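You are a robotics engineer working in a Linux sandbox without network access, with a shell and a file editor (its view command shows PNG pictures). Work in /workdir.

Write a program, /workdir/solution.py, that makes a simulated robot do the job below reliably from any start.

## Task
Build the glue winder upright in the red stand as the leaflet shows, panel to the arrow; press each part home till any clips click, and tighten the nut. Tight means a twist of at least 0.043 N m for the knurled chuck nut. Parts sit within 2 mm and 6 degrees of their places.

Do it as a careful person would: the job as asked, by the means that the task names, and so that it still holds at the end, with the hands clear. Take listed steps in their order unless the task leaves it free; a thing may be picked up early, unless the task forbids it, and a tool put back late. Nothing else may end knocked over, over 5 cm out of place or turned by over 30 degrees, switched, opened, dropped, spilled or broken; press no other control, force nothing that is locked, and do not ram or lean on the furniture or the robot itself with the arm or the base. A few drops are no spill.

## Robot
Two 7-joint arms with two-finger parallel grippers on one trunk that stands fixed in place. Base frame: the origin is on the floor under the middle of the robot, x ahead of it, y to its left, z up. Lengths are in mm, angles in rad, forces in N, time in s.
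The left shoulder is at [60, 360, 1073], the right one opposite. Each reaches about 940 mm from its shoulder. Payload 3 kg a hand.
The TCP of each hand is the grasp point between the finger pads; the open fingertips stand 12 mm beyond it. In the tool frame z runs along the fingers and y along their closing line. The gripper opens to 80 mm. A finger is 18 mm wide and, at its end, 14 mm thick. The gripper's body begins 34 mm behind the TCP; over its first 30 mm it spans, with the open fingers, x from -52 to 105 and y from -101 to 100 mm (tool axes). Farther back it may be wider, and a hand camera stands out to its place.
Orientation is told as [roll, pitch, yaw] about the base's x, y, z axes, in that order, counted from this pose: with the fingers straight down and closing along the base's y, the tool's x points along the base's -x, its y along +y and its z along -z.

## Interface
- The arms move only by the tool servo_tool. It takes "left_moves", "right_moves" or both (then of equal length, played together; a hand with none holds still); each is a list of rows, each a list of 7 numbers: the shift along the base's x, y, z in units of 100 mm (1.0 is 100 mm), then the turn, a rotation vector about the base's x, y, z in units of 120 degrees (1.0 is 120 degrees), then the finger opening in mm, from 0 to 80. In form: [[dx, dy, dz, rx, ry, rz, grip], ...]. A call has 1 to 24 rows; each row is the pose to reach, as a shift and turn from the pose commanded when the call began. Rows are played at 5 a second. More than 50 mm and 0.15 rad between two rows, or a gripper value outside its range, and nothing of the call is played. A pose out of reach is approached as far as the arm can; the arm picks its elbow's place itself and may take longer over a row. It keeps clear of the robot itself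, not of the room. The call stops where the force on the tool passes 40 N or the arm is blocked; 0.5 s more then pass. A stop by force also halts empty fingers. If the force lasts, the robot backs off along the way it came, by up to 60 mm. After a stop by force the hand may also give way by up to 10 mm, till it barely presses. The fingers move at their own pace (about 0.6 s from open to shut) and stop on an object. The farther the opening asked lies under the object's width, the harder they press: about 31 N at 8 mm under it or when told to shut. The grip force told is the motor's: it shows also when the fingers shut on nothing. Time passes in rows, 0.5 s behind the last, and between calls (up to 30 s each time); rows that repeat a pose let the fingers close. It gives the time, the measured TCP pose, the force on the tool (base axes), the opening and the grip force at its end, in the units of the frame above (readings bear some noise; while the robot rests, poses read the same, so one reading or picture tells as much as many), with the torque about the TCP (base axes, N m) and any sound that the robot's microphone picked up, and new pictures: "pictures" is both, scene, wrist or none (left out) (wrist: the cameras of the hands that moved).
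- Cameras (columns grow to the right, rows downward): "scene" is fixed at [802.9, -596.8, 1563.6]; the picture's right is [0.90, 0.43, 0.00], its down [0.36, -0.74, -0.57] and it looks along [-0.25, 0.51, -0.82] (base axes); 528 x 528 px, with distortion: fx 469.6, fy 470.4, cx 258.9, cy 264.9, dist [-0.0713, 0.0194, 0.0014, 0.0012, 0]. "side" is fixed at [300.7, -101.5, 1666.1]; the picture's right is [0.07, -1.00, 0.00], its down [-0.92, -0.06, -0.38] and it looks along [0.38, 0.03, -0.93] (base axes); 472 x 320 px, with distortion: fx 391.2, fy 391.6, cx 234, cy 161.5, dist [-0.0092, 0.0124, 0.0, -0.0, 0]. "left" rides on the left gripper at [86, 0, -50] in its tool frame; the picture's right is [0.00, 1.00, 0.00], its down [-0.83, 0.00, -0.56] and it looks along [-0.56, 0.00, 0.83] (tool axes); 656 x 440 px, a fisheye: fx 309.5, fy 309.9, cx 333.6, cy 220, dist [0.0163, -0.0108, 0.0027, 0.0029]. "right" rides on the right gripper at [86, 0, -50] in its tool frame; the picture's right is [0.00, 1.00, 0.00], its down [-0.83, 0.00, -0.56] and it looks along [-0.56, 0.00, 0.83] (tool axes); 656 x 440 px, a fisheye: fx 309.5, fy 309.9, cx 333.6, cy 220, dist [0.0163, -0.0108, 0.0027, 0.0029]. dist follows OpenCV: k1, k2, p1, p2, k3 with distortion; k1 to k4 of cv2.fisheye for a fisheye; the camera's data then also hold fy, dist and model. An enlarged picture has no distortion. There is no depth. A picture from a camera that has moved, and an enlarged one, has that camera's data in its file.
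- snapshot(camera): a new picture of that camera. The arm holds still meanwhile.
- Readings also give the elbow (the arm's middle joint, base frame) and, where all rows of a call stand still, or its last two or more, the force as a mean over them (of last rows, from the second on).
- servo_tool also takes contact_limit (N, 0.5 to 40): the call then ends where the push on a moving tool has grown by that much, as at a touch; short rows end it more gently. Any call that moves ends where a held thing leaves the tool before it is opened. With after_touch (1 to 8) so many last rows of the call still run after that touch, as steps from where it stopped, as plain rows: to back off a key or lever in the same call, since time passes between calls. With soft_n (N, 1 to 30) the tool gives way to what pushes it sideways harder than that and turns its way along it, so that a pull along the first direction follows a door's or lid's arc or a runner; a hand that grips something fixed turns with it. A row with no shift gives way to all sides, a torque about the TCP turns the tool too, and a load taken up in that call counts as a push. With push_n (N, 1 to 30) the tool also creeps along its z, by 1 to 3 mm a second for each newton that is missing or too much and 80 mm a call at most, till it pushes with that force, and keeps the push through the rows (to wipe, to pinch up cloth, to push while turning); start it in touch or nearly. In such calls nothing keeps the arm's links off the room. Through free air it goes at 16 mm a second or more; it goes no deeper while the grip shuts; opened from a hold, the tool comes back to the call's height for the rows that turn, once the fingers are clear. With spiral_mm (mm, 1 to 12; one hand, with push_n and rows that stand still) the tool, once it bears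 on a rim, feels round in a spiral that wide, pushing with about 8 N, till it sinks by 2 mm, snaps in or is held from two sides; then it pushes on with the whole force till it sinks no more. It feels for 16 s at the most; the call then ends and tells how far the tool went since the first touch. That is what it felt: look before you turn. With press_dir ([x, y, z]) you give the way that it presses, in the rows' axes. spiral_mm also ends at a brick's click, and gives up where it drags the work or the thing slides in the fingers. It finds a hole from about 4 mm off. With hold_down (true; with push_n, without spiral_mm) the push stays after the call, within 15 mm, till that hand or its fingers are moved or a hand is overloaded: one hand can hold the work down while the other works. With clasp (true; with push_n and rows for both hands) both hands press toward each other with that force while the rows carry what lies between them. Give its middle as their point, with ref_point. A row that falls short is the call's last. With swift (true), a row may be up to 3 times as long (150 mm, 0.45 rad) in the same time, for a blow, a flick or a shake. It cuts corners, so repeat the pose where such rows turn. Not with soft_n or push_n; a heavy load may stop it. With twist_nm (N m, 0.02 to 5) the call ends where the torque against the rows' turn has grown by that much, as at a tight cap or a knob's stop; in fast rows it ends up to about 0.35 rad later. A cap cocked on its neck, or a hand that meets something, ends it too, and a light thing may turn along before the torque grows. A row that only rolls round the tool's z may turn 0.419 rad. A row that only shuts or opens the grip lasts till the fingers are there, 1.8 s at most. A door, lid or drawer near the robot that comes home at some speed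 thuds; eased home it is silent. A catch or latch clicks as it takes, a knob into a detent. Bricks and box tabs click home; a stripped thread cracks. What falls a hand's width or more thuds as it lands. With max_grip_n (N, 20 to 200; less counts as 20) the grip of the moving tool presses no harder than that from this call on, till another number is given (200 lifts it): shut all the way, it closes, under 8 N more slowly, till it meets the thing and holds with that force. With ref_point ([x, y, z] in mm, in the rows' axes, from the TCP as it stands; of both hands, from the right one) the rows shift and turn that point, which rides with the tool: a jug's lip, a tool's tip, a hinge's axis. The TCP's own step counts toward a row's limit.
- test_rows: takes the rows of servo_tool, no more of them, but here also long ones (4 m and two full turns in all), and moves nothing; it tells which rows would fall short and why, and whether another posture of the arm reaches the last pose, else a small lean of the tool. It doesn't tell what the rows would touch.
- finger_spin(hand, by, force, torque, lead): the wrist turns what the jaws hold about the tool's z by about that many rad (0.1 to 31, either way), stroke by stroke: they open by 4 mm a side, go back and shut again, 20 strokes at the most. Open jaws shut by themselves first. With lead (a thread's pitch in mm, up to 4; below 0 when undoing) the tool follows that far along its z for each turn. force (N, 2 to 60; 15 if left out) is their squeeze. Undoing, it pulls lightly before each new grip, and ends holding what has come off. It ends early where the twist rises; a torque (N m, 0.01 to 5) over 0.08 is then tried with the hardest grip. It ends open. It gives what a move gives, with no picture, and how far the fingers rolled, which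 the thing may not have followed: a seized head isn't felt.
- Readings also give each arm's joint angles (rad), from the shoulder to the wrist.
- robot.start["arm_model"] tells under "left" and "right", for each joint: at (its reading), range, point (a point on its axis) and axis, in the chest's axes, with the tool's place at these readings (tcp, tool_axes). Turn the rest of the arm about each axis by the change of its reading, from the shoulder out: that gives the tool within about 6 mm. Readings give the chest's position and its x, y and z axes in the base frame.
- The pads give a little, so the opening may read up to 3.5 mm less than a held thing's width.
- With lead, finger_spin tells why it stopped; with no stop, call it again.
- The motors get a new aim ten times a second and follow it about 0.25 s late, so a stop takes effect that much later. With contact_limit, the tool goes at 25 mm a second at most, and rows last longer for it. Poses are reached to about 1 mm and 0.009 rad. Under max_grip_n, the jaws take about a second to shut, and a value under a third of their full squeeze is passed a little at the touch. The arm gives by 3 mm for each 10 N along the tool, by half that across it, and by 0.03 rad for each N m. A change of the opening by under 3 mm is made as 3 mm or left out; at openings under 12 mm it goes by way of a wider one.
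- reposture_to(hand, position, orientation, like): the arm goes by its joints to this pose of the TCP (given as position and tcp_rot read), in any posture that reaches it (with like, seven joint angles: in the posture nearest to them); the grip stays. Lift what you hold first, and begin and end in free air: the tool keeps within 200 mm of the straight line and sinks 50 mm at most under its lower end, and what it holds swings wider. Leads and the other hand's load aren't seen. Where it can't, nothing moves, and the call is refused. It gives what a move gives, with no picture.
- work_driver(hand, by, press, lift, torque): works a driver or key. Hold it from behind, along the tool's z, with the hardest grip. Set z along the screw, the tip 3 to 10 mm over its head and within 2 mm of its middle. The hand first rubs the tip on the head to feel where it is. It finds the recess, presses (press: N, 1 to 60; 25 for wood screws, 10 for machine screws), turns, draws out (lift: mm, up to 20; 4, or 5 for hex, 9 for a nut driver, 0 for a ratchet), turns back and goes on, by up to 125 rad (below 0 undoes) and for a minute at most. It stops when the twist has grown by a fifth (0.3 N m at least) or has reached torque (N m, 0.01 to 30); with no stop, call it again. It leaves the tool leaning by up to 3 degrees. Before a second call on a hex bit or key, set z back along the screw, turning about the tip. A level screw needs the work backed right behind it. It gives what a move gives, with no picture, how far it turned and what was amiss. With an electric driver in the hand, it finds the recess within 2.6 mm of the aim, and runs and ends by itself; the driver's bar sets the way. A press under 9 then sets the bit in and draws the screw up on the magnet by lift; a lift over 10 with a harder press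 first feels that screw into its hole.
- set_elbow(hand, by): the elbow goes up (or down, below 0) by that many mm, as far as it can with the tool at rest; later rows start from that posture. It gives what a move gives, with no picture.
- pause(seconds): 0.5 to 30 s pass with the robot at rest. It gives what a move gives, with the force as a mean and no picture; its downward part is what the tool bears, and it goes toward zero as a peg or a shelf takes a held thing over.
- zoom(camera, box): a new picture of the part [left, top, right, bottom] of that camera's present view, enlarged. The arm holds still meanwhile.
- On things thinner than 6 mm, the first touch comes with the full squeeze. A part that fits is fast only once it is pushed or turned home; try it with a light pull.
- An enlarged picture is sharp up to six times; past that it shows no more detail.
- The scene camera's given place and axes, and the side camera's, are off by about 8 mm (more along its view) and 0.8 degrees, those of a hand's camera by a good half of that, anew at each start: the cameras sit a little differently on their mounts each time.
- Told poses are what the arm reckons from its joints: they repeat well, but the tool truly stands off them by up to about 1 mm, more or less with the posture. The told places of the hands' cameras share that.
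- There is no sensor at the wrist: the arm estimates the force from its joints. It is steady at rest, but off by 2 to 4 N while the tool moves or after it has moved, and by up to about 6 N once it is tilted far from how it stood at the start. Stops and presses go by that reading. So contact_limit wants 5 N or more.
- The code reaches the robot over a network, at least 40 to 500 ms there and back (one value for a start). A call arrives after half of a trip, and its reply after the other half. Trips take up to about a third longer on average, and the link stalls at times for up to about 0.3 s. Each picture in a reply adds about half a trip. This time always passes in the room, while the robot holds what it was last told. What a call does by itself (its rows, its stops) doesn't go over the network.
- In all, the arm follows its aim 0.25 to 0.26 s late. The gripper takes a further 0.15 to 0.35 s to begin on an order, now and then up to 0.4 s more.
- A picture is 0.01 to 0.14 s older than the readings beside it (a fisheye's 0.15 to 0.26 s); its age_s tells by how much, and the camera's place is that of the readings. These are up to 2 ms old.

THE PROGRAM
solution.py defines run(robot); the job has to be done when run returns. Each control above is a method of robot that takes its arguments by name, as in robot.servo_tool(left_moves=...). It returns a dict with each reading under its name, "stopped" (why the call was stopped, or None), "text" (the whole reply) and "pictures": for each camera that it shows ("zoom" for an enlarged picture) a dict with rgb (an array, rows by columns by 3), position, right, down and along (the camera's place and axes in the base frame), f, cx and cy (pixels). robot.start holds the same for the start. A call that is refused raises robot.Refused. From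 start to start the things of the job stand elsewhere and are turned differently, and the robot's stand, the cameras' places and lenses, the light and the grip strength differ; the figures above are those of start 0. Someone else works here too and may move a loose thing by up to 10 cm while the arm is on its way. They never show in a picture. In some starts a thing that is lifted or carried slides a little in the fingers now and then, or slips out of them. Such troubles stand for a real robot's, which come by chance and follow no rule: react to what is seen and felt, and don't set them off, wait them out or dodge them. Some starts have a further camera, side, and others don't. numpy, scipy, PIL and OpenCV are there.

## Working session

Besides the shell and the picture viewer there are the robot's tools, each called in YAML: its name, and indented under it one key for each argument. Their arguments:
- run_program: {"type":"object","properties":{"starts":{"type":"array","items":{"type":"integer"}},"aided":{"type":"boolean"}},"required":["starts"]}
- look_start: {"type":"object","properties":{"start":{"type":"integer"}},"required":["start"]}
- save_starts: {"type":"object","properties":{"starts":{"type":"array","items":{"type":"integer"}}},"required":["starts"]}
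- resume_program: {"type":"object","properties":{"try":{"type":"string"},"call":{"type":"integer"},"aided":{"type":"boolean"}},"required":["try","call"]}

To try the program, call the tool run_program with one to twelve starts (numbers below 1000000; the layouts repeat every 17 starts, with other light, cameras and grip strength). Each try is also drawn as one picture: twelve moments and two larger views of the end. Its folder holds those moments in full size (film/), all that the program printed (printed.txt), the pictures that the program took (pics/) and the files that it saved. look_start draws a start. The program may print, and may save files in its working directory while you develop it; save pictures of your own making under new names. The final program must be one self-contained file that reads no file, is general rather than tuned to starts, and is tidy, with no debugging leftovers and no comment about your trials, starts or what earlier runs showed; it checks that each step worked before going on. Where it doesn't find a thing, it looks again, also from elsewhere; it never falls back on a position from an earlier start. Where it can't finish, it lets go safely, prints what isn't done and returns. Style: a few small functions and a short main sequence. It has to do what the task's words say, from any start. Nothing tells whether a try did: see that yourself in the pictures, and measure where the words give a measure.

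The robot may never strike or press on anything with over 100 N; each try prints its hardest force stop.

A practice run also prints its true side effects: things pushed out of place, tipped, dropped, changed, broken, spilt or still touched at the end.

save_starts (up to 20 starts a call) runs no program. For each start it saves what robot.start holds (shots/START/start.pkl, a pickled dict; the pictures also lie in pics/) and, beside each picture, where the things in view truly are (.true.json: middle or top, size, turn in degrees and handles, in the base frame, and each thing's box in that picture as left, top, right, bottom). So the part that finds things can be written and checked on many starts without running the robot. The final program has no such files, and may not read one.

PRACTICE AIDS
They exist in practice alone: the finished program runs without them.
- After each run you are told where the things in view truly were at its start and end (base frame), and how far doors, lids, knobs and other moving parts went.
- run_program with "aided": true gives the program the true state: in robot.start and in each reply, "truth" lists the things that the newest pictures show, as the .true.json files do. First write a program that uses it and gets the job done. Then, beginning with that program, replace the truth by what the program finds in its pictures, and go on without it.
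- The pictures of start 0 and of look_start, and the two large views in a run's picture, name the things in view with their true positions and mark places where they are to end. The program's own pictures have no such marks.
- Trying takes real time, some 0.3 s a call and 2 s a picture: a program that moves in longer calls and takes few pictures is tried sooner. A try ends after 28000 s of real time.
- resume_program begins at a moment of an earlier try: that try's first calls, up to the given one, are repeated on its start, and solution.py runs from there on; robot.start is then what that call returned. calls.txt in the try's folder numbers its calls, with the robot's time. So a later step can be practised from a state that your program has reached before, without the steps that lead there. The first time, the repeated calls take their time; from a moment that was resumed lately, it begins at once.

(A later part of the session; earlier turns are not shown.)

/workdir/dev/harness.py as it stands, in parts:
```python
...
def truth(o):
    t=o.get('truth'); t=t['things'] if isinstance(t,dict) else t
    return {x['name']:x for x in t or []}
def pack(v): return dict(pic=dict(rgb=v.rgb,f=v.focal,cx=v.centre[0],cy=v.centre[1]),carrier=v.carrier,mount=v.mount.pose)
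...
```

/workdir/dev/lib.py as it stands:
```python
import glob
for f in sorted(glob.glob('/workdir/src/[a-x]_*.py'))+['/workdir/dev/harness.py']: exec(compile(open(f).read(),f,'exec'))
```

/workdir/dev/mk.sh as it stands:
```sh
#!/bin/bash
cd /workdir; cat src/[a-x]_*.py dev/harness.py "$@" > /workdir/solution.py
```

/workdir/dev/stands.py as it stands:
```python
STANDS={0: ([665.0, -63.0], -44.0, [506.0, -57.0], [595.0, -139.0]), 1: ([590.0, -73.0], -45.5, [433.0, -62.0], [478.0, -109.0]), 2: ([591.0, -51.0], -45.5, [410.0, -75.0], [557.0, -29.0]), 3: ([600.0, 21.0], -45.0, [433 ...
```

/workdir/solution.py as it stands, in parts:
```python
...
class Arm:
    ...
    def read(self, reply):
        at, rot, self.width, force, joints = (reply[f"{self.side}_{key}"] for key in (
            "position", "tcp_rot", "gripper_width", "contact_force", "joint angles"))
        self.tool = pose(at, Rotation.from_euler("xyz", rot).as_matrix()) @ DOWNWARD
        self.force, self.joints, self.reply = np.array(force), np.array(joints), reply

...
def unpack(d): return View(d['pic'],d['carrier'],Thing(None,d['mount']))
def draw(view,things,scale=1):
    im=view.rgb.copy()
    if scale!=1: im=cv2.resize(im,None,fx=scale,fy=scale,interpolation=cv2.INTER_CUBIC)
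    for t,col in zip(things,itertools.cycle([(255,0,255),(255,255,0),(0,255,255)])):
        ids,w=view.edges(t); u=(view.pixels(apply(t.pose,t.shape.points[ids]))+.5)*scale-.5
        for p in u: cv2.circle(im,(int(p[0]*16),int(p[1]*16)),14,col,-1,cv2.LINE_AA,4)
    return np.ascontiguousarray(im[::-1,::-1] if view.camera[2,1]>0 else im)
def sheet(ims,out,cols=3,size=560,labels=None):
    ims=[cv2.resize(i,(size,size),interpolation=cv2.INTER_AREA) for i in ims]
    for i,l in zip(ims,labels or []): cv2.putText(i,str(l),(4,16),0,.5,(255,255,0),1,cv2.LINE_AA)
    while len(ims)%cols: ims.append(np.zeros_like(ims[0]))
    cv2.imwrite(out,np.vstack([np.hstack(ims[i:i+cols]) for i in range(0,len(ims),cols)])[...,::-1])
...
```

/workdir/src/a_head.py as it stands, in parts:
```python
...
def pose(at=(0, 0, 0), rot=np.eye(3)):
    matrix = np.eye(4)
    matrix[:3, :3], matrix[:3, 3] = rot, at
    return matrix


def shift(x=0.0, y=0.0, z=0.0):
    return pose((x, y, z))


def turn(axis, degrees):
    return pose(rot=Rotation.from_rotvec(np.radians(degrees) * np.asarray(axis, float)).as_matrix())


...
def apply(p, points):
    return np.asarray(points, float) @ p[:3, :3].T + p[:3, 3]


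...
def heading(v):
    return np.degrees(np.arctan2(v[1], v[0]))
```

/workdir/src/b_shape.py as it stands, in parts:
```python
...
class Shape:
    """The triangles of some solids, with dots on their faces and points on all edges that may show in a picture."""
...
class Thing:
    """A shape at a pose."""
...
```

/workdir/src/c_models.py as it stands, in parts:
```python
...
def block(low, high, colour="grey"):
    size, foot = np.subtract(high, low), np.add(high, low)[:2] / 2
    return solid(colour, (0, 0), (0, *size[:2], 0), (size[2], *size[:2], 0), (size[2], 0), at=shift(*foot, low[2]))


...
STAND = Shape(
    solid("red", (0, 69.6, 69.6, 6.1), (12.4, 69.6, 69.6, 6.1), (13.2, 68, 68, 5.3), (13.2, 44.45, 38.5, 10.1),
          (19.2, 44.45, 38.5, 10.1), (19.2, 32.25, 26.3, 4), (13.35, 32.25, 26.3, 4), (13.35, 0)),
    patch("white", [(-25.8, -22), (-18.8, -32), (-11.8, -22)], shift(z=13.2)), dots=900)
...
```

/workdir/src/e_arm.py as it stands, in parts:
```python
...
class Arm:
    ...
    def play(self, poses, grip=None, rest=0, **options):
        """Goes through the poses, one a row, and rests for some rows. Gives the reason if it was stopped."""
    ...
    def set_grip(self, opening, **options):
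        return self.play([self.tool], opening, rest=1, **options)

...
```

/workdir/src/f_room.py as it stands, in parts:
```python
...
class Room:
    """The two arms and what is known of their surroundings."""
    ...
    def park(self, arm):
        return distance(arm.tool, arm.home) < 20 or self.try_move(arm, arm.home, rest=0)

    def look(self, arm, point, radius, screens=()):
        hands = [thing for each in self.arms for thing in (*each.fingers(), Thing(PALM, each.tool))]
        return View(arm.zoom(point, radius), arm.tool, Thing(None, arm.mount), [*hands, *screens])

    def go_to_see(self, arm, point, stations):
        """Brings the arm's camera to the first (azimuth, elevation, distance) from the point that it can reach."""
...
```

View /workdir/pics/m.png

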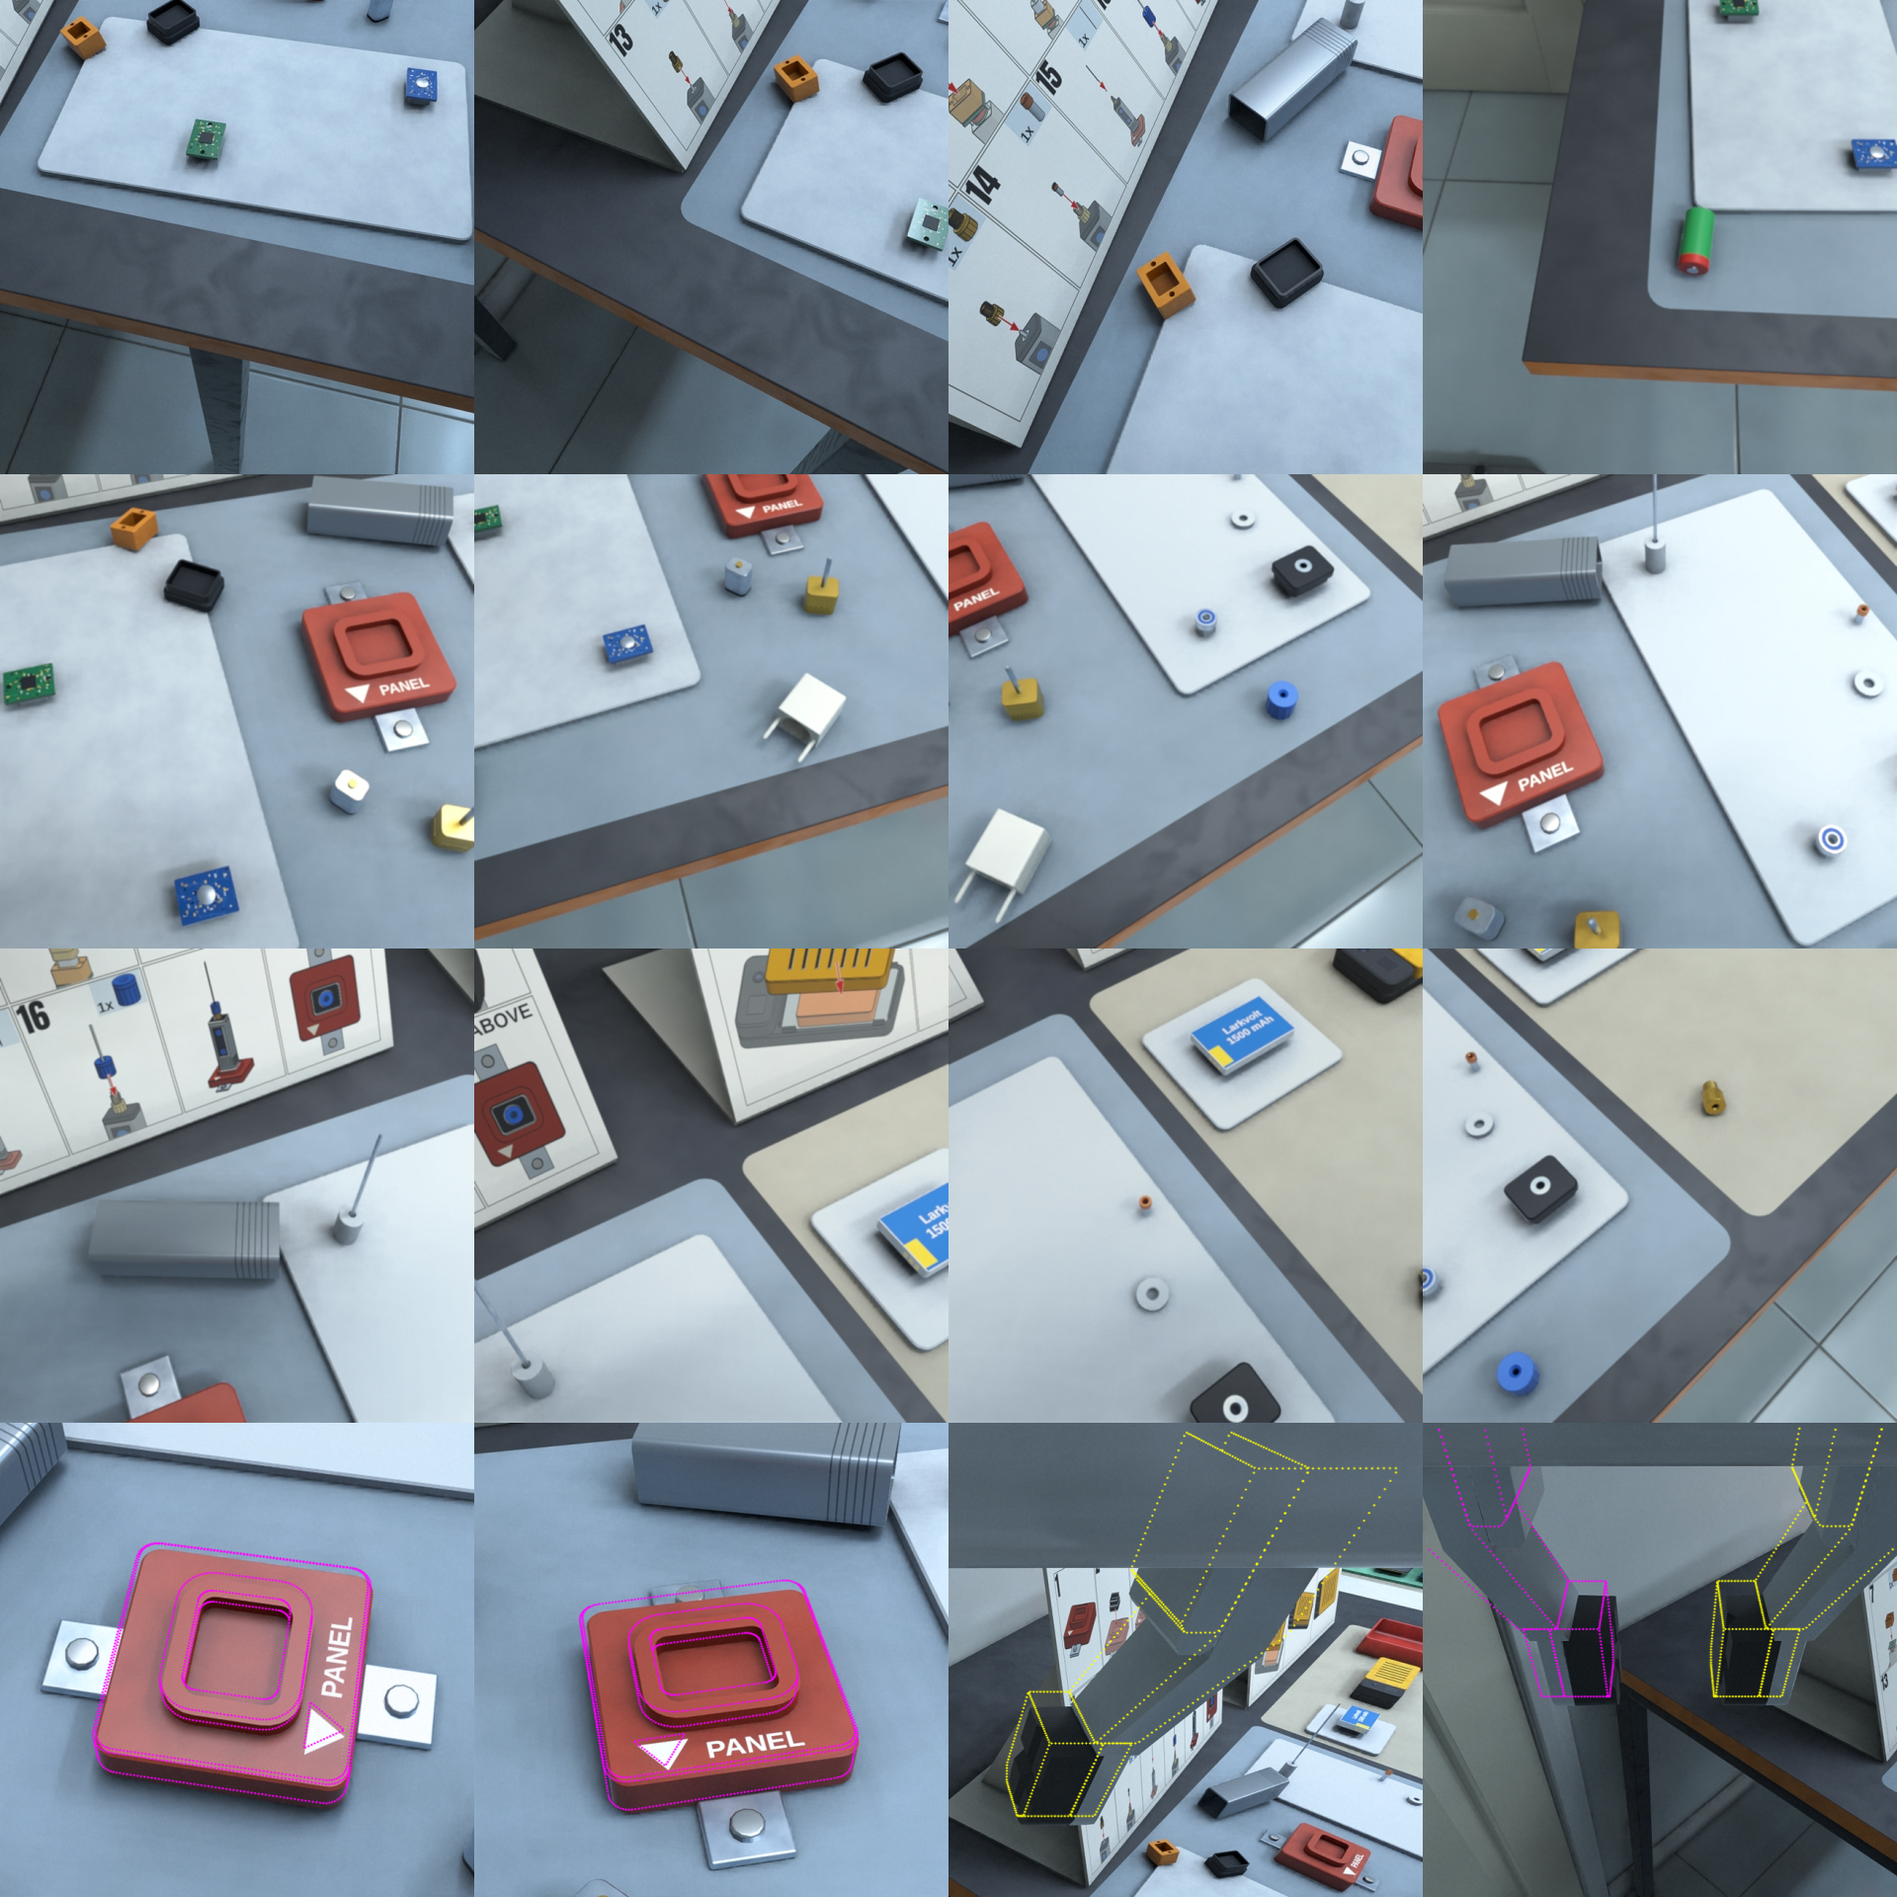

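```bash
cd /workdir && cat > dev/e2.py <<'E'
def run(robot):
    t0=time.time()
    room=Room(robot); key=int(os.getcwd().split('start')[-1])%17
    S=pose([*STANDS[key][0],740])@turn(Z,STANDS[key][1])
    room.things['leaflet']=Thing(Shape(block((-230,0,0),(900,2,330)),spacing=50,dots=2000),S@shift(0,165,0)@turn(X,-36))
    room.things['stand']=Thing(STAND,S)
    out=dict(fingers=[],stand=[],tiles=[],close=[],S=S,key=key,joints=[],truth={},wide=[],start=robot.start)
    zoom=robot.zoom
    def z2(**k):
        o=zoom(**k); out['truth'].update(truth(o)); return o
    robot.zoom=z2
    for arm in room.arms:
        for r in (150,400): out['wide'].append((arm.side,pack(room.look(arm,S[:3,3]+(40,-50,0),r))))
    for arm in room.arms: room.park(arm)
    for arm in room.arms:
        az0=heading(S[:3,3]-arm.chain.points[0])
        for g,st in zip((70,50,30),([(az0,60,330),(az0,50,380)],[(az0+d,45,260) for d in(70,55,40,25,10)],[(az0-d,e,240) for e in (70,55) for d in (70,55,40,25,10)])):
            if room.go_to_see(arm,S[:3,3]+(0,0,12),st):
                out['stand'].append((arm.side,pack(room.look(arm,S[:3,3]+(0,0,12),65))))
                arm.set_grip(g); arm.play([arm.tool],rest=0)
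                out['fingers'].append((arm.side,arm.width,pack(room.look(arm,apply(arm.tool,(0,0,0)),g/2+32))))
        tiles=[apply(S,(x,y,0)) for i,x in enumerate((-240,-80,80,240)) for y in (-150,-10,130)[::(-1)**i]]
        for c in tiles:
            if min(room.arms,key=lambda a:np.linalg.norm(a.chain.points[0]-c)) is not arm: continue
            az=heading(c-arm.chain.points[0])
            if not room.go_to_see(arm,c,[(az+d,e,330) for e in (62,52,72) for d in (0,30,-30)]): print('no view',c); continue
            out['joints'].append((arm.side,arm.tool,arm.joints))
            out['tiles'].append((arm.side,c,pack(room.look(arm,c,135))))
        room.park(arm)
    pickle.dump(out,open('survey.pkl','wb')); print('real',time.time()-t0)
E
dev/mk.sh dev/stands.py dev/e2.py; df -h /workdir | tail -1
```

```text
/dev/vda        252G  1.9G   80G   3% /
```

run_program:
  starts: [18,19,20,21,22,23,24,25,26,29,31,33]
  aided: true

```text
start 18: the program ran to its end; ended at 80 s after 64 calls; force stops 0; side effects: none; picture: runs/010_start18/film.png
truly, at the start (base frame, mm): tail piece middle [670.0, 6.0, 747.0], turned 102.0 degrees; blue contact board middle [433.0, -62.0, 754.0], turned -45.0 degrees; round cell middle [594.0, 132.0, 757.0], turned 142.0 degrees; green control board middle [474.0, 78.0, 754.0], turned -45.0 degrees; drive motor middle [565.0, -134.0, 751.0], turned -22.0 degrees; gearbox middle [478.0, -109.0, 761.0], turned -44.0 degrees; ball bearing middle [586.0, -212.0, 755.0], turned -46.0 degrees; collet middle [491.0, -149.0, 746.0], turned -90.0 degrees; winding rod middle [726.0, -77.0, 792.0], turned -46.0 degrees; cell sleeve middle [600.0, 55.0, 755.0], turned 46.0 degrees; motor mount middle [419.0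, -134.0, 747.0], turned 114.0 degrees; tool housing middle [687.0, -137.0, 758.0], turned -136.0 degrees; nose piece middle [635.0, -262.0, 756.0], turned -46.0 degrees; chuck body middle [515.0, -135.0, 746.0], turned -129.0 degrees; knurled chuck nut middle [528.0, -250.0, 748.0], turned -159.0 degrees; leaflet middle [787.0, 146.0, 873.0], turned -48.0 degrees
truly, at the end (base frame, mm): tail piece middle [670.0, 6.0, 747.0], turned 102.0 degrees; blue contact board middle [433.0, -62.0, 754.0], turned -45.0 degrees; round cell middle [594.0, 132.0, 757.0], turned 142.0 degrees; green control board middle [474.0, 78.0, 754.0], turned -45.0 degrees; drive motor middle [565.0, -134.0, 751.0], turned -22.0 degrees; gearbox middle [478.0, -109.0, 761.0], turned -44.0 degrees; ball bearing middle [586.0, -212.0, 755.0], turned -46.0 degrees; collet middle [491.0, -149.0, 746.0], turned -90.0 degrees; winding rod middle [726.0, -77.0, 792.0], turned -46.0 degrees; cell sleeve middle [600.0, 55.0, 755.0], turned 46.0 degrees; motor mount middle [419.0, -134.0, 747.0], turned 114.0 degrees; tool housing middle [687.0, -137.0, 758.0], turned -136.0 degrees; nose piece middle [635.0, -262.0, 756.0], turned -46.0 degrees; chuck body middle [515.0, -135.0, 746.0], turned -129.0 degrees; knurled chuck nut middle [528.0, -250.0, 748.0], turned -159.0 degrees; door lever middle [644.0, 731.0, 1021.0], turned to -0.0 degrees (shut 0.0, open 40.0)
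truly, parts that move: door lever turns from 0 (shut) to 40 (open) degrees: -0 at the start, -0 to -0 on the way, -0 at the end
real 102.5804591178894

start 19: the program ran to its end; ended at 94 s after 64 calls; force stops 0; side effects: none; picture: runs/010_start19/film.png
truly, at the start (base frame, mm): tail piece middle [637.0, -7.0, 749.0], turned -12.0 degrees; blue contact board middle [410.0, -74.0, 754.0], turned -46.0 degrees; round cell middle [348.0, 51.0, 757.0], turned -119.0 degrees; green control board middle [453.0, 65.0, 754.0], turned -46.0 degrees; drive motor middle [445.0, -184.0, 751.0], turned 72.0 degrees; gearbox middle [557.0, -29.0, 761.0], turned -1.0 degrees; ball bearing middle [595.0, -225.0, 755.0], turned -45.0 degrees; collet middle [580.0, -122.0, 746.0], turned 132.0 degrees; winding rod middle [733.0, -88.0, 792.0], turned -45.0 degrees; cell sleeve middle [524.0, -132.0, 750.0], turned -30.0 degrees; motor mount middle [550.0, 94.0, 752.0], turned 77.0 degrees; tool housing middle [827.0, -85.0, 753.0], turned 39.0 degrees; nose piece middle [645.0, -274.0, 756.0], turned -45.0 degrees; chuck body middle [518.0, -258.0, 746.0], turned -143.0 degrees; knurled chuck nut middle [457.0, -136.0, 748.0], turned 91.0 degrees; leaflet middle [785.0, 153.0, 873.0], turned -45.0 degrees
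truly, at the end (base frame, mm): tail piece middle [637.0, -7.0, 749.0], turned -12.0 degrees; blue contact board middle [410.0, -74.0, 754.0], turned -46.0 degrees; round cell middle [348.0, 51.0, 757.0], turned -119.0 degrees; green control board middle [453.0, 65.0, 754.0], turned -46.0 degrees; drive motor middle [445.0, -184.0, 751.0], turned 72.0 degrees; gearbox middle [557.0, -29.0, 761.0], turned -1.0 degrees; ball bearing middle [595.0, -225.0, 755.0], turned -45.0 degrees; collet middle [580.0, -122.0, 746.0], turned 132.0 degrees; winding rod middle [733.0, -88.0, 792.0], turned -45.0 degrees; cell sleeve middle [524.0, -132.0, 750.0], turned -30.0 degrees; motor mount middle [550.0, 94.0, 752.0], turned 77.0 degrees; tool housing middle [827.0, -85.0, 753.0], turned 39.0 degrees; nose piece middle [645.0, -274.0, 756.0], turned -45.0 degrees; chuck body middle [518.0, -258.0, 746.0], turned -143.0 degrees; knurled chuck nut middle [457.0, -136.0, 748.0], turned 91.0 degrees; door lever middle [644.0, 731.0, 1021.0], turned to -0.0 degrees (shut 0.0, open 40.0)
truly, parts that move: door lever turns from 0 (shut) to 40 (open) degrees: -0 at the start, -0 to -0 on the way, -0 at the end
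real 107.60242462158203

start 20: the program ran to its end; ended at 79 s after 64 calls; force stops 0; side effects: none; picture: runs/010_start20/film.png
truly, at the start (base frame, mm): tail piece middle [623.0, 192.0, 747.0], turned 74.0 degrees; blue contact board middle [433.0, 9.0, 754.0], turned -45.0 degrees; round cell middle [594.0, -247.0, 757.0], turned 26.0 degrees; green control board middle [474.0, 149.0, 754.0], turned -45.0 degrees; drive motor middle [455.0, 205.0, 751.0], turned 24.0 degrees; gearbox middle [357.0, 136.0, 761.0], turned -142.0 degrees; ball bearing middle [595.0, -154.0, 755.0], turned -45.0 degrees; collet middle [360.0, -42.0, 746.0], turned 24.0 degrees; winding rod middle [733.0, -17.0, 792.0], turned -45.0 degrees; cell sleeve middle [513.0, 4.0, 750.0], turned -36.0 degrees; motor mount middle [394.0, -71.0, 747.0], turned -41.0 degrees; tool housing middle [508.0, -63.0, 753.0], turned -56.0 degrees; nose piece middle [645.0, -203.0, 756.0], turned -45.0 degrees; chuck body middle [479.0, -157.0, 746.0], turned 120.0 degrees; knurled chuck nut middle [876.0, -23.0, 748.0], turned 10.0 degrees; leaflet middle [790.0, 236.0, 873.0], turned -49.0 degrees
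truly, at the end (base frame, mm): tail piece middle [623.0, 192.0, 747.0], turned 74.0 degrees; blue contact board middle [433.0, 9.0, 754.0], turned -45.0 degrees; round cell middle [594.0, -247.0, 757.0], turned 26.0 degrees; green control board middle [474.0, 149.0, 754.0], turned -45.0 degrees; drive motor middle [455.0, 205.0, 751.0], turned 24.0 degrees; gearbox middle [357.0, 136.0, 761.0], turned -142.0 degrees; ball bearing middle [595.0, -154.0, 755.0], turned -45.0 degrees; collet middle [360.0, -42.0, 746.0], turned 24.0 degrees; winding rod middle [733.0, -17.0, 792.0], turned -45.0 degrees; cell sleeve middle [513.0, 4.0, 750.0], turned -36.0 degrees; motor mount middle [394.0, -71.0, 747.0], turned -41.0 degrees; tool housing middle [508.0, -63.0, 753.0], turned -56.0 degrees; nose piece middle [645.0, -203.0, 756.0], turned -45.0 degrees; chuck body middle [479.0, -157.0, 746.0], turned 120.0 degrees; knurled chuck nut middle [876.0, -23.0, 748.0], turned 10.0 degrees
real 99.01891541481018

start 21: the program ran to its end; ended at 83 s after 64 calls; force stops 0; side effects: none; picture: runs/010_start21/film.png
truly, at the start (base frame, mm): tail piece middle [394.0, 8.0, 747.0], turned 162.0 degrees; blue contact board middle [503.0, 9.0, 754.0], turned -45.0 degrees; round cell middle [539.0, -87.0, 757.0], turned 138.0 degrees; green control board middle [544.0, 149.0, 754.0], turned -45.0 degrees; drive motor middle [592.0, 10.0, 751.0], turned -135.0 degrees; gearbox middle [711.0, 92.0, 761.0], turned -143.0 degrees; ball bearing middle [664.0, -167.0, 755.0], turned -46.0 degrees; winding rod middle [804.0, -33.0, 792.0], turned -46.0 degrees; cell sleeve middle [507.0, 211.0, 750.0], turned 73.0 degrees; motor mount middle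 [690.0, 207.0, 747.0], turned -162.0 degrees; tool housing middle [830.0, -217.0, 753.0], turned -51.0 degrees; nose piece middle [712.0, -217.0, 756.0], turned -46.0 degrees; chuck body middle [551.0, -123.0, 746.0], turned 98.0 degrees; knurled chuck nut middle [599.0, -51.0, 748.0], turned 11.0 degrees; grey parts board middle [548.0, 103.0, 746.0], turned -45.0 degrees; leaflet middle [867.0, 215.0, 873.0], turned -44.0 degrees
truly, at the end (base frame, mm): tail piece middle [394.0, 8.0, 747.0], turned 162.0 degrees; blue contact board middle [503.0, 9.0, 754.0], turned -45.0 degrees; round cell middle [539.0, -87.0, 757.0], turned 138.0 degrees; green control board middle [544.0, 149.0, 754.0], turned -45.0 degrees; drive motor middle [592.0, 10.0, 751.0], turned -135.0 degrees; gearbox middle [711.0, 92.0, 761.0], turned -143.0 degrees; ball bearing middle [664.0, -167.0, 755.0], turned -46.0 degrees; collet middle [797.0, -77.0, 751.0], turned 147.0 degrees; winding rod middle [804.0, -33.0, 792.0], turned -46.0 degrees; cell sleeve middle [507.0, 211.0, 750.0], turned 73.0 degrees; motor mount middle [690.0, 207.0, 747.0], turned -162.0 degrees; tool housing middle [830.0, -217.0, 753.0], turned -51.0 degrees; nose piece middle [712.0, -217.0, 756.0], turned -46.0 degrees; chuck body middle [551.0, -123.0, 746.0], turned 98.0 degrees; knurled chuck nut middle [599.0, -51.0, 748.0], turned 11.0 degrees
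real 99.93216705322266

start 22: the program ran to its end; ended at 82 s after 64 calls; force stops 0; side effects: none; picture: runs/010_start22/film.png
truly, at the start (base frame, mm): tail piece middle [487.0, 325.0, 747.0], turned -68.0 degrees; blue contact board middle [468.0, 115.0, 754.0], turned -45.0 degrees; round cell middle [704.0, 197.0, 757.0], turned -123.0 degrees; green control board middle [509.0, 255.0, 754.0], turned -45.0 degrees; drive motor middle [533.0, 164.0, 756.0], turned -162.0 degrees; gearbox middle [717.0, 154.0, 761.0], turned -4.0 degrees; ball bearing middle [631.0, -48.0, 755.0], turned -45.0 degrees; collet middle [749.0, -148.0, 746.0], turned -143.0 degrees; winding rod middle [768.0, 89.0, 792.0], turned -45.0 degrees; cell sleeve middle [521.0, -50.0, 750.0], turned 147.0 degrees; motor mount middle [536.0, 77.0, 747.0], turned -146.0 degrees; tool housing middle [626.0, 39.0, 757.0], turned 47.0 degrees; nose piece middle [680.0, -98.0, 756.0], turned -45.0 degrees; chuck body middle [383.0, 232.0, 746.0], turned -24.0 degrees; knurled chuck nut middle [786.0, 195.0, 748.0], turned -41.0 degrees; grey parts board middle [725.0, -4.0, 754.0], turned -45.0 degrees
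truly, at the end (base frame, mm): tail piece middle [487.0, 325.0, 747.0], turned -68.0 degrees; blue contact board middle [468.0, 115.0, 754.0], turned -45.0 degrees; round cell middle [704.0, 197.0, 757.0], turned -123.0 degrees; green control board middle [509.0, 255.0, 754.0], turned -45.0 degrees; drive motor middle [533.0, 164.0, 756.0], turned -162.0 degrees; gearbox middle [717.0, 154.0, 761.0], turned -4.0 degrees; ball bearing middle [631.0, -48.0, 755.0], turned -45.0 degrees; collet middle [749.0, -148.0, 746.0], turned -143.0 degrees; winding rod middle [768.0, 89.0, 792.0], turned -45.0 degrees; cell sleeve middle [521.0, -50.0, 750.0], turned 147.0 degrees; motor mount middle [536.0, 77.0, 747.0], turned -146.0 degrees; tool housing middle [626.0, 39.0, 757.0], turned 47.0 degrees; nose piece middle [680.0, -98.0, 756.0], turned -45.0 degrees; chuck body middle [383.0, 232.0, 746.0], turned -24.0 degrees; knurled chuck nut middle [786.0, 195.0, 748.0], turned -41.0 degrees; grey parts board middle [513.0, 209.0, 746.0], turned -45.0 degrees
real 102.22933292388916

start 23: the program ran to its end; ended at 100 s after 62 calls; force stops 0; side effects: none; picture: runs/010_start23/film.png
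truly, at the start (base frame, mm): tail piece middle [722.0, 161.0, 747.0], turned -152.0 degrees; blue contact board middle [503.0, 79.0, 754.0], turned -45.0 degrees; round cell middle [446.0, 236.0, 757.0], turned -7.0 degrees; green control board middle [544.0, 219.0, 754.0], turned -45.0 degrees; drive motor middle [624.0, 217.0, 756.0], turned -62.0 degrees; gearbox middle [597.0, -92.0, 761.0], turned 177.0 degrees; ball bearing middle [705.0, -76.0, 755.0], turned -47.0 degrees; winding rod middle [848.0, 55.0, 792.0], turned -47.0 degrees; cell sleeve middle [602.0, 18.0, 750.0], turned 44.0 degrees; motor mount middle [359.0, 138.0, 747.0], turned 100.0 degrees; tool housing middle [664.0, -172.0, 753.0], turned -132.0 degrees; nose piece middle [752.0, -128.0, 756.0], turned -47.0 degrees; chuck body middle [539.0, -36.0, 746.0], turned -138.0 degrees; knurled chuck nut middle [660.0, -18.0, 748.0], turned 172.0 degrees; grey parts board middle [548.0, 173.0, 746.0], turned -45.0 degrees; grey parts board middle [800.0, -36.0, 754.0], turned -47.0 degrees
truly, at the end (base frame, mm): tail piece middle [722.0, 161.0, 747.0], turned -152.0 degrees; blue contact board middle [503.0, 79.0, 754.0], turned -45.0 degrees; round cell middle [446.0, 236.0, 757.0], turned -7.0 degrees; green control board middle [544.0, 219.0, 754.0], turned -45.0 degrees; drive motor middle [624.0, 217.0, 756.0], turned -62.0 degrees; gearbox middle [597.0, -92.0, 761.0], turned 177.0 degrees; ball bearing middle [705.0, -76.0, 755.0], turned -47.0 degrees; collet middle [761.0, -71.0, 751.0], turned -3.0 degrees; winding rod middle [848.0, 55.0, 792.0], turned -47.0 degrees; cell sleeve middle [602.0, 18.0, 750.0], turned 44.0 degrees; motor mount middle [359.0, 138.0, 747.0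], turned 100.0 degrees; tool housing middle [664.0, -172.0, 753.0], turned -132.0 degrees; nose piece middle [752.0, -128.0, 756.0], turned -47.0 degrees; chuck body middle [539.0, -36.0, 746.0], turned -138.0 degrees; knurled chuck nut middle [660.0, -18.0, 748.0], turned 172.0 degrees
no view [922.23  -3.34 740.  ]
real 98.68162178993225

start 24: the program ran to its end; ended at 82 s after 62 calls; force stops 0; side effects: none; picture: runs/010_start24/film.png
truly, at the start (base frame, mm): tail piece middle [578.0, 209.0, 747.0], turned -106.0 degrees; blue contact board middle [531.0, -56.0, 754.0], turned -42.0 degrees; round cell middle [694.0, -115.0, 757.0], turned -150.0 degrees; green control board middle [566.0, 86.0, 754.0], turned -42.0 degrees; drive motor middle [580.0, -100.0, 751.0], turned 146.0 degrees; gearbox middle [485.0, -6.0, 766.0], turned 29.0 degrees; ball bearing middle [677.0, -257.0, 755.0], turned -42.0 degrees; winding rod middle [807.0, -113.0, 792.0], turned -42.0 degrees; cell sleeve middle [643.0, -57.0, 752.0], turned 24.0 degrees; motor mount middle [409.0, 45.0, 747.0], turned 126.0 degrees; tool housing middle [809.0, 30.0, 753.0], turned 118.0 degrees; nose piece middle [729.0, -304.0, 756.0], turned -42.0 degrees; chuck body middle [737.0, 105.0, 746.0], turned -164.0 degrees; knurled chuck nut middle [578.0, -181.0, 748.0], turned -155.0 degrees; grey parts board middle [768.0, -208.0, 754.0], turned -42.0 degrees; grey parts board middle [572.0, 40.0, 746.0], turned -42.0 degrees
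truly, at the end (base frame, mm): tail piece middle [578.0, 209.0, 747.0], turned -106.0 degrees; blue contact board middle [531.0, -56.0, 754.0], turned -42.0 degrees; round cell middle [694.0, -115.0, 757.0], turned -150.0 degrees; green control board middle [566.0, 86.0, 754.0], turned -42.0 degrees; drive motor middle [580.0, -100.0, 751.0], turned 146.0 degrees; gearbox middle [485.0, -6.0, 766.0], turned 29.0 degrees; ball bearing middle [677.0, -257.0, 755.0], turned -42.0 degrees; collet middle [845.0, -185.0, 751.0], turned -1.0 degrees; winding rod middle [807.0, -113.0, 792.0], turned -42.0 degrees; cell sleeve middle [643.0, -57.0, 752.0], turned 24.0 degrees; motor mount middle [409.0, 45.0, 747.0], turned 126.0 degrees; tool housing middle [809.0, 30.0, 753.0], turned 118.0 degrees; nose piece middle [729.0, -304.0, 756.0], turned -42.0 degrees; chuck body middle [737.0, 105.0, 746.0], turned -164.0 degrees; knurled chuck nut middle [578.0, -181.0, 748.0], turned -155.0 degrees
no view [ 959.77 -110.3   740.  ]
real 90.00238347053528

start 25: the program ran to its end; ended at 83 s after 64 calls; force stops 0; side effects: none; picture: runs/010_start25/film.png
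truly, at the start (base frame, mm): tail piece middle [385.0, 26.0, 752.0], turned -16.0 degrees; blue contact board middle [433.0, -62.0, 754.0], turned -45.0 degrees; round cell middle [668.0, 23.0, 757.0], turned 84.0 degrees; green control board middle [474.0, 78.0, 754.0], turned -45.0 degrees; drive motor middle [524.0, 86.0, 756.0], turned 90.0 degrees; gearbox middle [630.0, -106.0, 761.0], turned -37.0 degrees; ball bearing middle [619.0, -230.0, 755.0], turned -42.0 degrees; collet middle [505.0, -241.0, 746.0], turned 70.0 degrees; winding rod middle [749.0, -87.0, 792.0], turned -42.0 degrees; cell sleeve middle [558.0, 152.0, 752.0], turned 66.0 degrees; motor mount middle [354.0, 84.0, 747.0], turned -13.0 degrees; tool housing middle [598.0, 4.0, 757.0], turned 69.0 degrees; nose piece middle [671.0, -277.0, 756.0], turned -42.0 degrees; chuck body middle [343.0, -80.0, 746.0], turned -140.0 degrees; knurled chuck nut middle [505.0, -145.0, 748.0], turned 85.0 degrees; leaflet middle [804.0, 119.0, 873.0], turned -50.0 degrees
truly, at the end (base frame, mm): tail piece middle [385.0, 26.0, 752.0], turned -16.0 degrees; blue contact board middle [433.0, -62.0, 754.0], turned -45.0 degrees; round cell middle [668.0, 23.0, 757.0], turned 84.0 degrees; green control board middle [474.0, 78.0, 754.0], turned -45.0 degrees; drive motor middle [524.0, 86.0, 756.0], turned 90.0 degrees; gearbox middle [630.0, -106.0, 761.0], turned -37.0 degrees; ball bearing middle [619.0, -230.0, 755.0], turned -42.0 degrees; collet middle [505.0, -241.0, 746.0], turned 70.0 degrees; winding rod middle [749.0, -87.0, 792.0], turned -42.0 degrees; cell sleeve middle [558.0, 152.0, 752.0], turned 66.0 degrees; motor mount middle [354.0, 84.0, 747.0], turned -13.0 degrees; tool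 housing middle [598.0, 4.0, 757.0], turned 69.0 degrees; nose piece middle [671.0, -277.0, 756.0], turned -42.0 degrees; chuck body middle [343.0, -80.0, 746.0], turned -140.0 degrees; knurled chuck nut middle [505.0, -145.0, 748.0], turned 85.0 degrees; door lever middle [644.0, 731.0, 1021.0], turned to -0.0 degrees (shut 0.0, open 40.0)
truly, parts that move: door lever turns from 0 (shut) to 40 (open) degrees: -0 at the start, -0 to -0 on the way, -0 at the end
real 104.73605012893677

start 26: the program ran to its end; ended at 84 s after 64 calls; force stops 0; side effects: none; picture: runs/010_start26/film.png
truly, at the start (base frame, mm): tail piece middle [534.0, 313.0, 747.0], turned -28.0 degrees; blue contact board middle [480.0, 46.0, 754.0], turned -42.0 degrees; round cell middle [574.0, 56.0, 757.0], turned 145.0 degrees; green control board middle [514.0, 188.0, 754.0], turned -42.0 degrees; drive motor middle [540.0, -32.0, 751.0], turned 21.0 degrees; gearbox middle [725.0, 149.0, 761.0], turned -2.0 degrees; ball bearing middle [580.0, -147.0, 755.0], turned -45.0 degrees; winding rod middle [718.0, -11.0, 792.0], turned -45.0 degrees; cell sleeve middle [482.0, -68.0, 750.0], turned -16.0 degrees; motor mount middle [570.0, 225.0, 752.0], turned 170.0 degrees; tool housing middle [644.0, 132.0, 756.0], turned 55.0 degrees; nose piece middle [629.0, -197.0, 756.0], turned -45.0 degrees; chuck body middle [422.0, 10.0, 746.0], turned -119.0 degrees; knurled chuck nut middle [549.0, -74.0, 748.0], turned -180.0 degrees; grey parts board middle [520.0, 142.0, 746.0], turned -42.0 degrees; grey parts board middle [674.0, -103.0, 754.0], turned -45.0 degrees
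truly, at the end (base frame, mm): tail piece middle [534.0, 313.0, 747.0], turned -28.0 degrees; blue contact board middle [480.0, 46.0, 754.0], turned -42.0 degrees; round cell middle [574.0, 56.0, 757.0], turned 145.0 degrees; green control board middle [514.0, 188.0, 754.0], turned -42.0 degrees; drive motor middle [540.0, -32.0, 751.0], turned 21.0 degrees; gearbox middle [725.0, 149.0, 761.0], turned -2.0 degrees; ball bearing middle [580.0, -147.0, 755.0], turned -45.0 degrees; collet middle [767.0, -239.0, 746.0], turned -70.0 degrees; winding rod middle [718.0, -11.0, 792.0], turned -45.0 degrees; cell sleeve middle [482.0, -68.0, 750.0], turned -16.0 degrees; motor mount middle [570.0, 225.0, 752.0], turned 170.0 degrees; tool housing middle [644.0, 132.0, 756.0], turned 55.0 degrees; nose piece middle [629.0, -197.0, 756.0], turned -45.0 degrees; chuck body middle [422.0, 10.0, 746.0], turned -119.0 degrees; knurled chuck nut middle [549.0, -74.0, 748.0], turned -180.0 degrees
real 86.58528470993042

start 29: the program ran to its end; ended at 94 s after 64 calls; force stops 0; side effects: none; picture: runs/010_start29/film.png
truly, at the start (base frame, mm): tail piece middle [482.0, 87.0, 747.0], turned 155.0 degrees; blue contact board middle [569.0, 103.0, 754.0], turned -82.0 degrees; round cell middle [459.0, -142.0, 757.0], turned 22.0 degrees; green control board middle [686.0, 190.0, 754.0], turned -82.0 degrees; drive motor middle [485.0, 209.0, 751.0], turned -93.0 degrees; gearbox middle [762.0, 222.0, 766.0], turned 165.0 degrees; ball bearing middle [560.0, -127.0, 755.0], turned -94.0 degrees; winding rod middle [753.0, -143.0, 792.0], turned -94.0 degrees; cell sleeve middle [485.0, 12.0, 750.0], turned 67.0 degrees; motor mount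 middle [558.0, 20.0, 747.0], turned -148.0 degrees; tool housing middle [665.0, -212.0, 758.0], turned 145.0 degrees; nose piece middle [554.0, -197.0, 756.0], turned -94.0 degrees; chuck body middle [722.0, -154.0, 751.0], turned -24.0 degrees; knurled chuck nut middle [625.0, -61.0, 748.0], turned -69.0 degrees; grey parts board middle [655.0, -170.0, 754.0], turned -94.0 degrees; grey parts board middle [661.0, 151.0, 746.0], turned -82.0 degrees
truly, at the end (base frame, mm): tail piece middle [482.0, 87.0, 747.0], turned 155.0 degrees; blue contact board middle [569.0, 103.0, 754.0], turned -82.0 degrees; round cell middle [459.0, -142.0, 757.0], turned 22.0 degrees; green control board middle [686.0, 190.0, 754.0], turned -82.0 degrees; drive motor middle [485.0, 209.0, 751.0], turned -93.0 degrees; gearbox middle [762.0, 222.0, 766.0], turned 165.0 degrees; ball bearing middle [560.0, -127.0, 755.0], turned -94.0 degrees; winding rod middle [753.0, -143.0, 792.0], turned -94.0 degrees; cell sleeve middle [485.0, 12.0, 750.0], turned 67.0 degrees; motor mount middle [558.0, 20.0, 747.0], turned -148.0 degrees; tool housing middle [665.0, -212.0, 758.0], turned 145.0 degrees; nose piece middle [554.0, -197.0, 756.0], turned -94.0 degrees; chuck body middle [722.0, -154.0, 751.0], turned -24.0 degrees; knurled chuck nut middle [625.0, -61.0, 748.0], turned -69.0 degrees
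real 108.01959156990051

start 31: the program ran to its end; ended at 86 s after 63 calls; force stops 0; side effects: none; picture: runs/010_start31/film.png
truly, at the start (base frame, mm): tail piece middle [643.0, -163.0, 752.0], turned -166.0 degrees; blue contact board middle [462.0, -200.0, 754.0], turned -90.0 degrees; round cell middle [386.0, -331.0, 757.0], turned 103.0 degrees; green control board middle [590.0, -130.0, 754.0], turned -90.0 degrees; drive motor middle [471.0, -336.0, 751.0], turned 119.0 degrees; gearbox middle [602.0, -265.0, 761.0], turned -117.0 degrees; ball bearing middle [471.0, -427.0, 755.0], turned -90.0 degrees; collet middle [599.0, -551.0, 746.0], turned 74.0 degrees; winding rod middle [665.0, -428.0, 792.0], turned -90.0 degrees; cell sleeve middle [697.0, -37.0, 750.0], turned 147.0 degrees; motor mount middle [530.0, -271.0, 747.0], turned -114.0 degrees; tool housing middle [687.0, -391.0, 758.0], turned -180.0 degrees; nose piece middle [471.0, -497.0, 756.0], turned -90.0 degrees; chuck body middle [581.0, -384.0, 748.0], turned 50.0 degrees; knurled chuck nut middle [679.0, -304.0, 748.0], turned -45.0 degrees; grey parts board middle [560.0, -165.0, 746.0], turned -90.0 degrees
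truly, at the end (base frame, mm): tail piece middle [643.0, -163.0, 752.0], turned -166.0 degrees; blue contact board middle [462.0, -200.0, 754.0], turned -90.0 degrees; round cell middle [386.0, -331.0, 757.0], turned 103.0 degrees; green control board middle [590.0, -130.0, 754.0], turned -90.0 degrees; drive motor middle [471.0, -336.0, 751.0], turned 119.0 degrees; gearbox middle [602.0, -265.0, 761.0], turned -117.0 degrees; ball bearing middle [471.0, -427.0, 755.0], turned -90.0 degrees; collet middle [599.0, -551.0, 746.0], turned 74.0 degrees; winding rod middle [665.0, -428.0, 792.0], turned -90.0 degrees; cell sleeve middle [697.0, -37.0, 750.0], turned 147.0 degrees; motor mount middle [530.0, -271.0, 747.0], turned -114.0 degrees; tool housing middle [687.0, -391.0, 758.0], turned -180.0 degrees; nose piece middle [471.0, -497.0, 756.0], turned -90.0 degrees; chuck body middle [581.0, -384.0, 748.0], turned 50.0 degrees; knurled chuck nut middle [679.0, -304.0, 748.0], turned -45.0 degrees; grey parts board middle [569.0, -462.0, 754.0], turned -90.0 degrees
real 100.73380637168884

start 33: the program ran to its end; ended at 93 s after 58 calls; force stops 0; side effects: none; picture: runs/010_start33/film.png
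truly, at the start (base frame, mm): tail piece middle [457.0, -382.0, 747.0], turned 154.0 degrees; blue contact board middle [462.0, -250.0, 754.0], turned -90.0 degrees; round cell middle [545.0, -321.0, 757.0], turned -130.0 degrees; green control board middle [590.0, -180.0, 754.0], turned -90.0 degrees; drive motor middle [658.0, -207.0, 756.0], turned -105.0 degrees; gearbox middle [444.0, -325.0, 761.0], turned 117.0 degrees; ball bearing middle [478.0, -499.0, 755.0], turned -89.0 degrees; collet middle [509.0, -418.0, 746.0], turned -125.0 degrees; winding rod middle [672.0, -497.0, 792.0], turned -89.0 degrees; cell sleeve middle [549.0, -109.0, 750.0], turned -36.0 degrees; motor mount middle [643.0, -152.0, 752.0], turned 39.0 degrees; tool housing middle [640.0, -515.0, 758.0], turned -3.0 degrees; nose piece middle [479.0, -569.0, 756.0], turned -89.0 degrees; chuck body middle [444.0, -583.0, 748.0], turned -135.0 degrees; knurled chuck nut middle [399.0, -516.0, 748.0], turned 8.0 degrees; grey parts board middle [560.0, -215.0, 746.0], turned -90.0 degrees
truly, at the end (base frame, mm): tail piece middle [457.0, -382.0, 747.0], turned 154.0 degrees; blue contact board middle [462.0, -250.0, 754.0], turned -90.0 degrees; round cell middle [545.0, -321.0, 757.0], turned -130.0 degrees; green control board middle [590.0, -180.0, 754.0], turned -90.0 degrees; drive motor middle [658.0, -207.0, 756.0], turned -105.0 degrees; gearbox middle [444.0, -325.0, 761.0], turned 117.0 degrees; ball bearing middle [478.0, -499.0, 755.0], turned -89.0 degrees; collet middle [509.0, -418.0, 746.0], turned -125.0 degrees; winding rod middle [672.0, -497.0, 792.0], turned -89.0 degrees; cell sleeve middle [549.0, -109.0, 750.0], turned -36.0 degrees; motor mount middle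 [643.0, -152.0, 752.0], turned 39.0 degrees; tool housing middle [640.0, -515.0, 758.0], turned -3.0 degrees; nose piece middle [479.0, -569.0, 756.0], turned -89.0 degrees; chuck body middle [444.0, -583.0, 748.0], turned -135.0 degrees; knurled chuck nut middle [399.0, -516.0, 748.0], turned 8.0 degrees; grey parts board middle [576.0, -532.0, 754.0], turned -89.0 degrees
real 89.9218955039978
```

```bash
cd /workdir; ls -la --time-style=full-iso runs/010_start*/solution.py | awk '{print $7,$9}'; python3 - <<'E'
exec(open('/workdir/dev/lib.py').read())
ims=[]
for k in (18,22,24,31):
    o=pickle.load(open(f'runs/010_start{k}/survey.pkl','rb'))
    ims+=[draw(unpack(v),[]) for s,w,v in [o['fingers'][i] for i in (0,1,2,3,-1)]]
sheet(ims,'pics/m.png',5,390)
E
```

```text
02:55:23.956046634 runs/010_start18/solution.py
02:55:19.011212184 runs/010_start19/solution.py
02:56:05.136901007 runs/010_start20/solution.py
02:55:59.689079788 runs/010_start21/solution.py
02:55:57.523290853 runs/010_start22/solution.py
02:56:41.427677605 runs/010_start23/solution.py
02:56:37.970165094 runs/010_start24/solution.py
02:55:23.820113286 runs/010_start25/solution.py
02:56:47.242640725 runs/010_start26/solution.py
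02:55:21.147923353 runs/010_start29/solution.py
02:56:04.162664421 runs/010_start31/solution.py
02:56:48.685110023 runs/010_start33/solution.py
```

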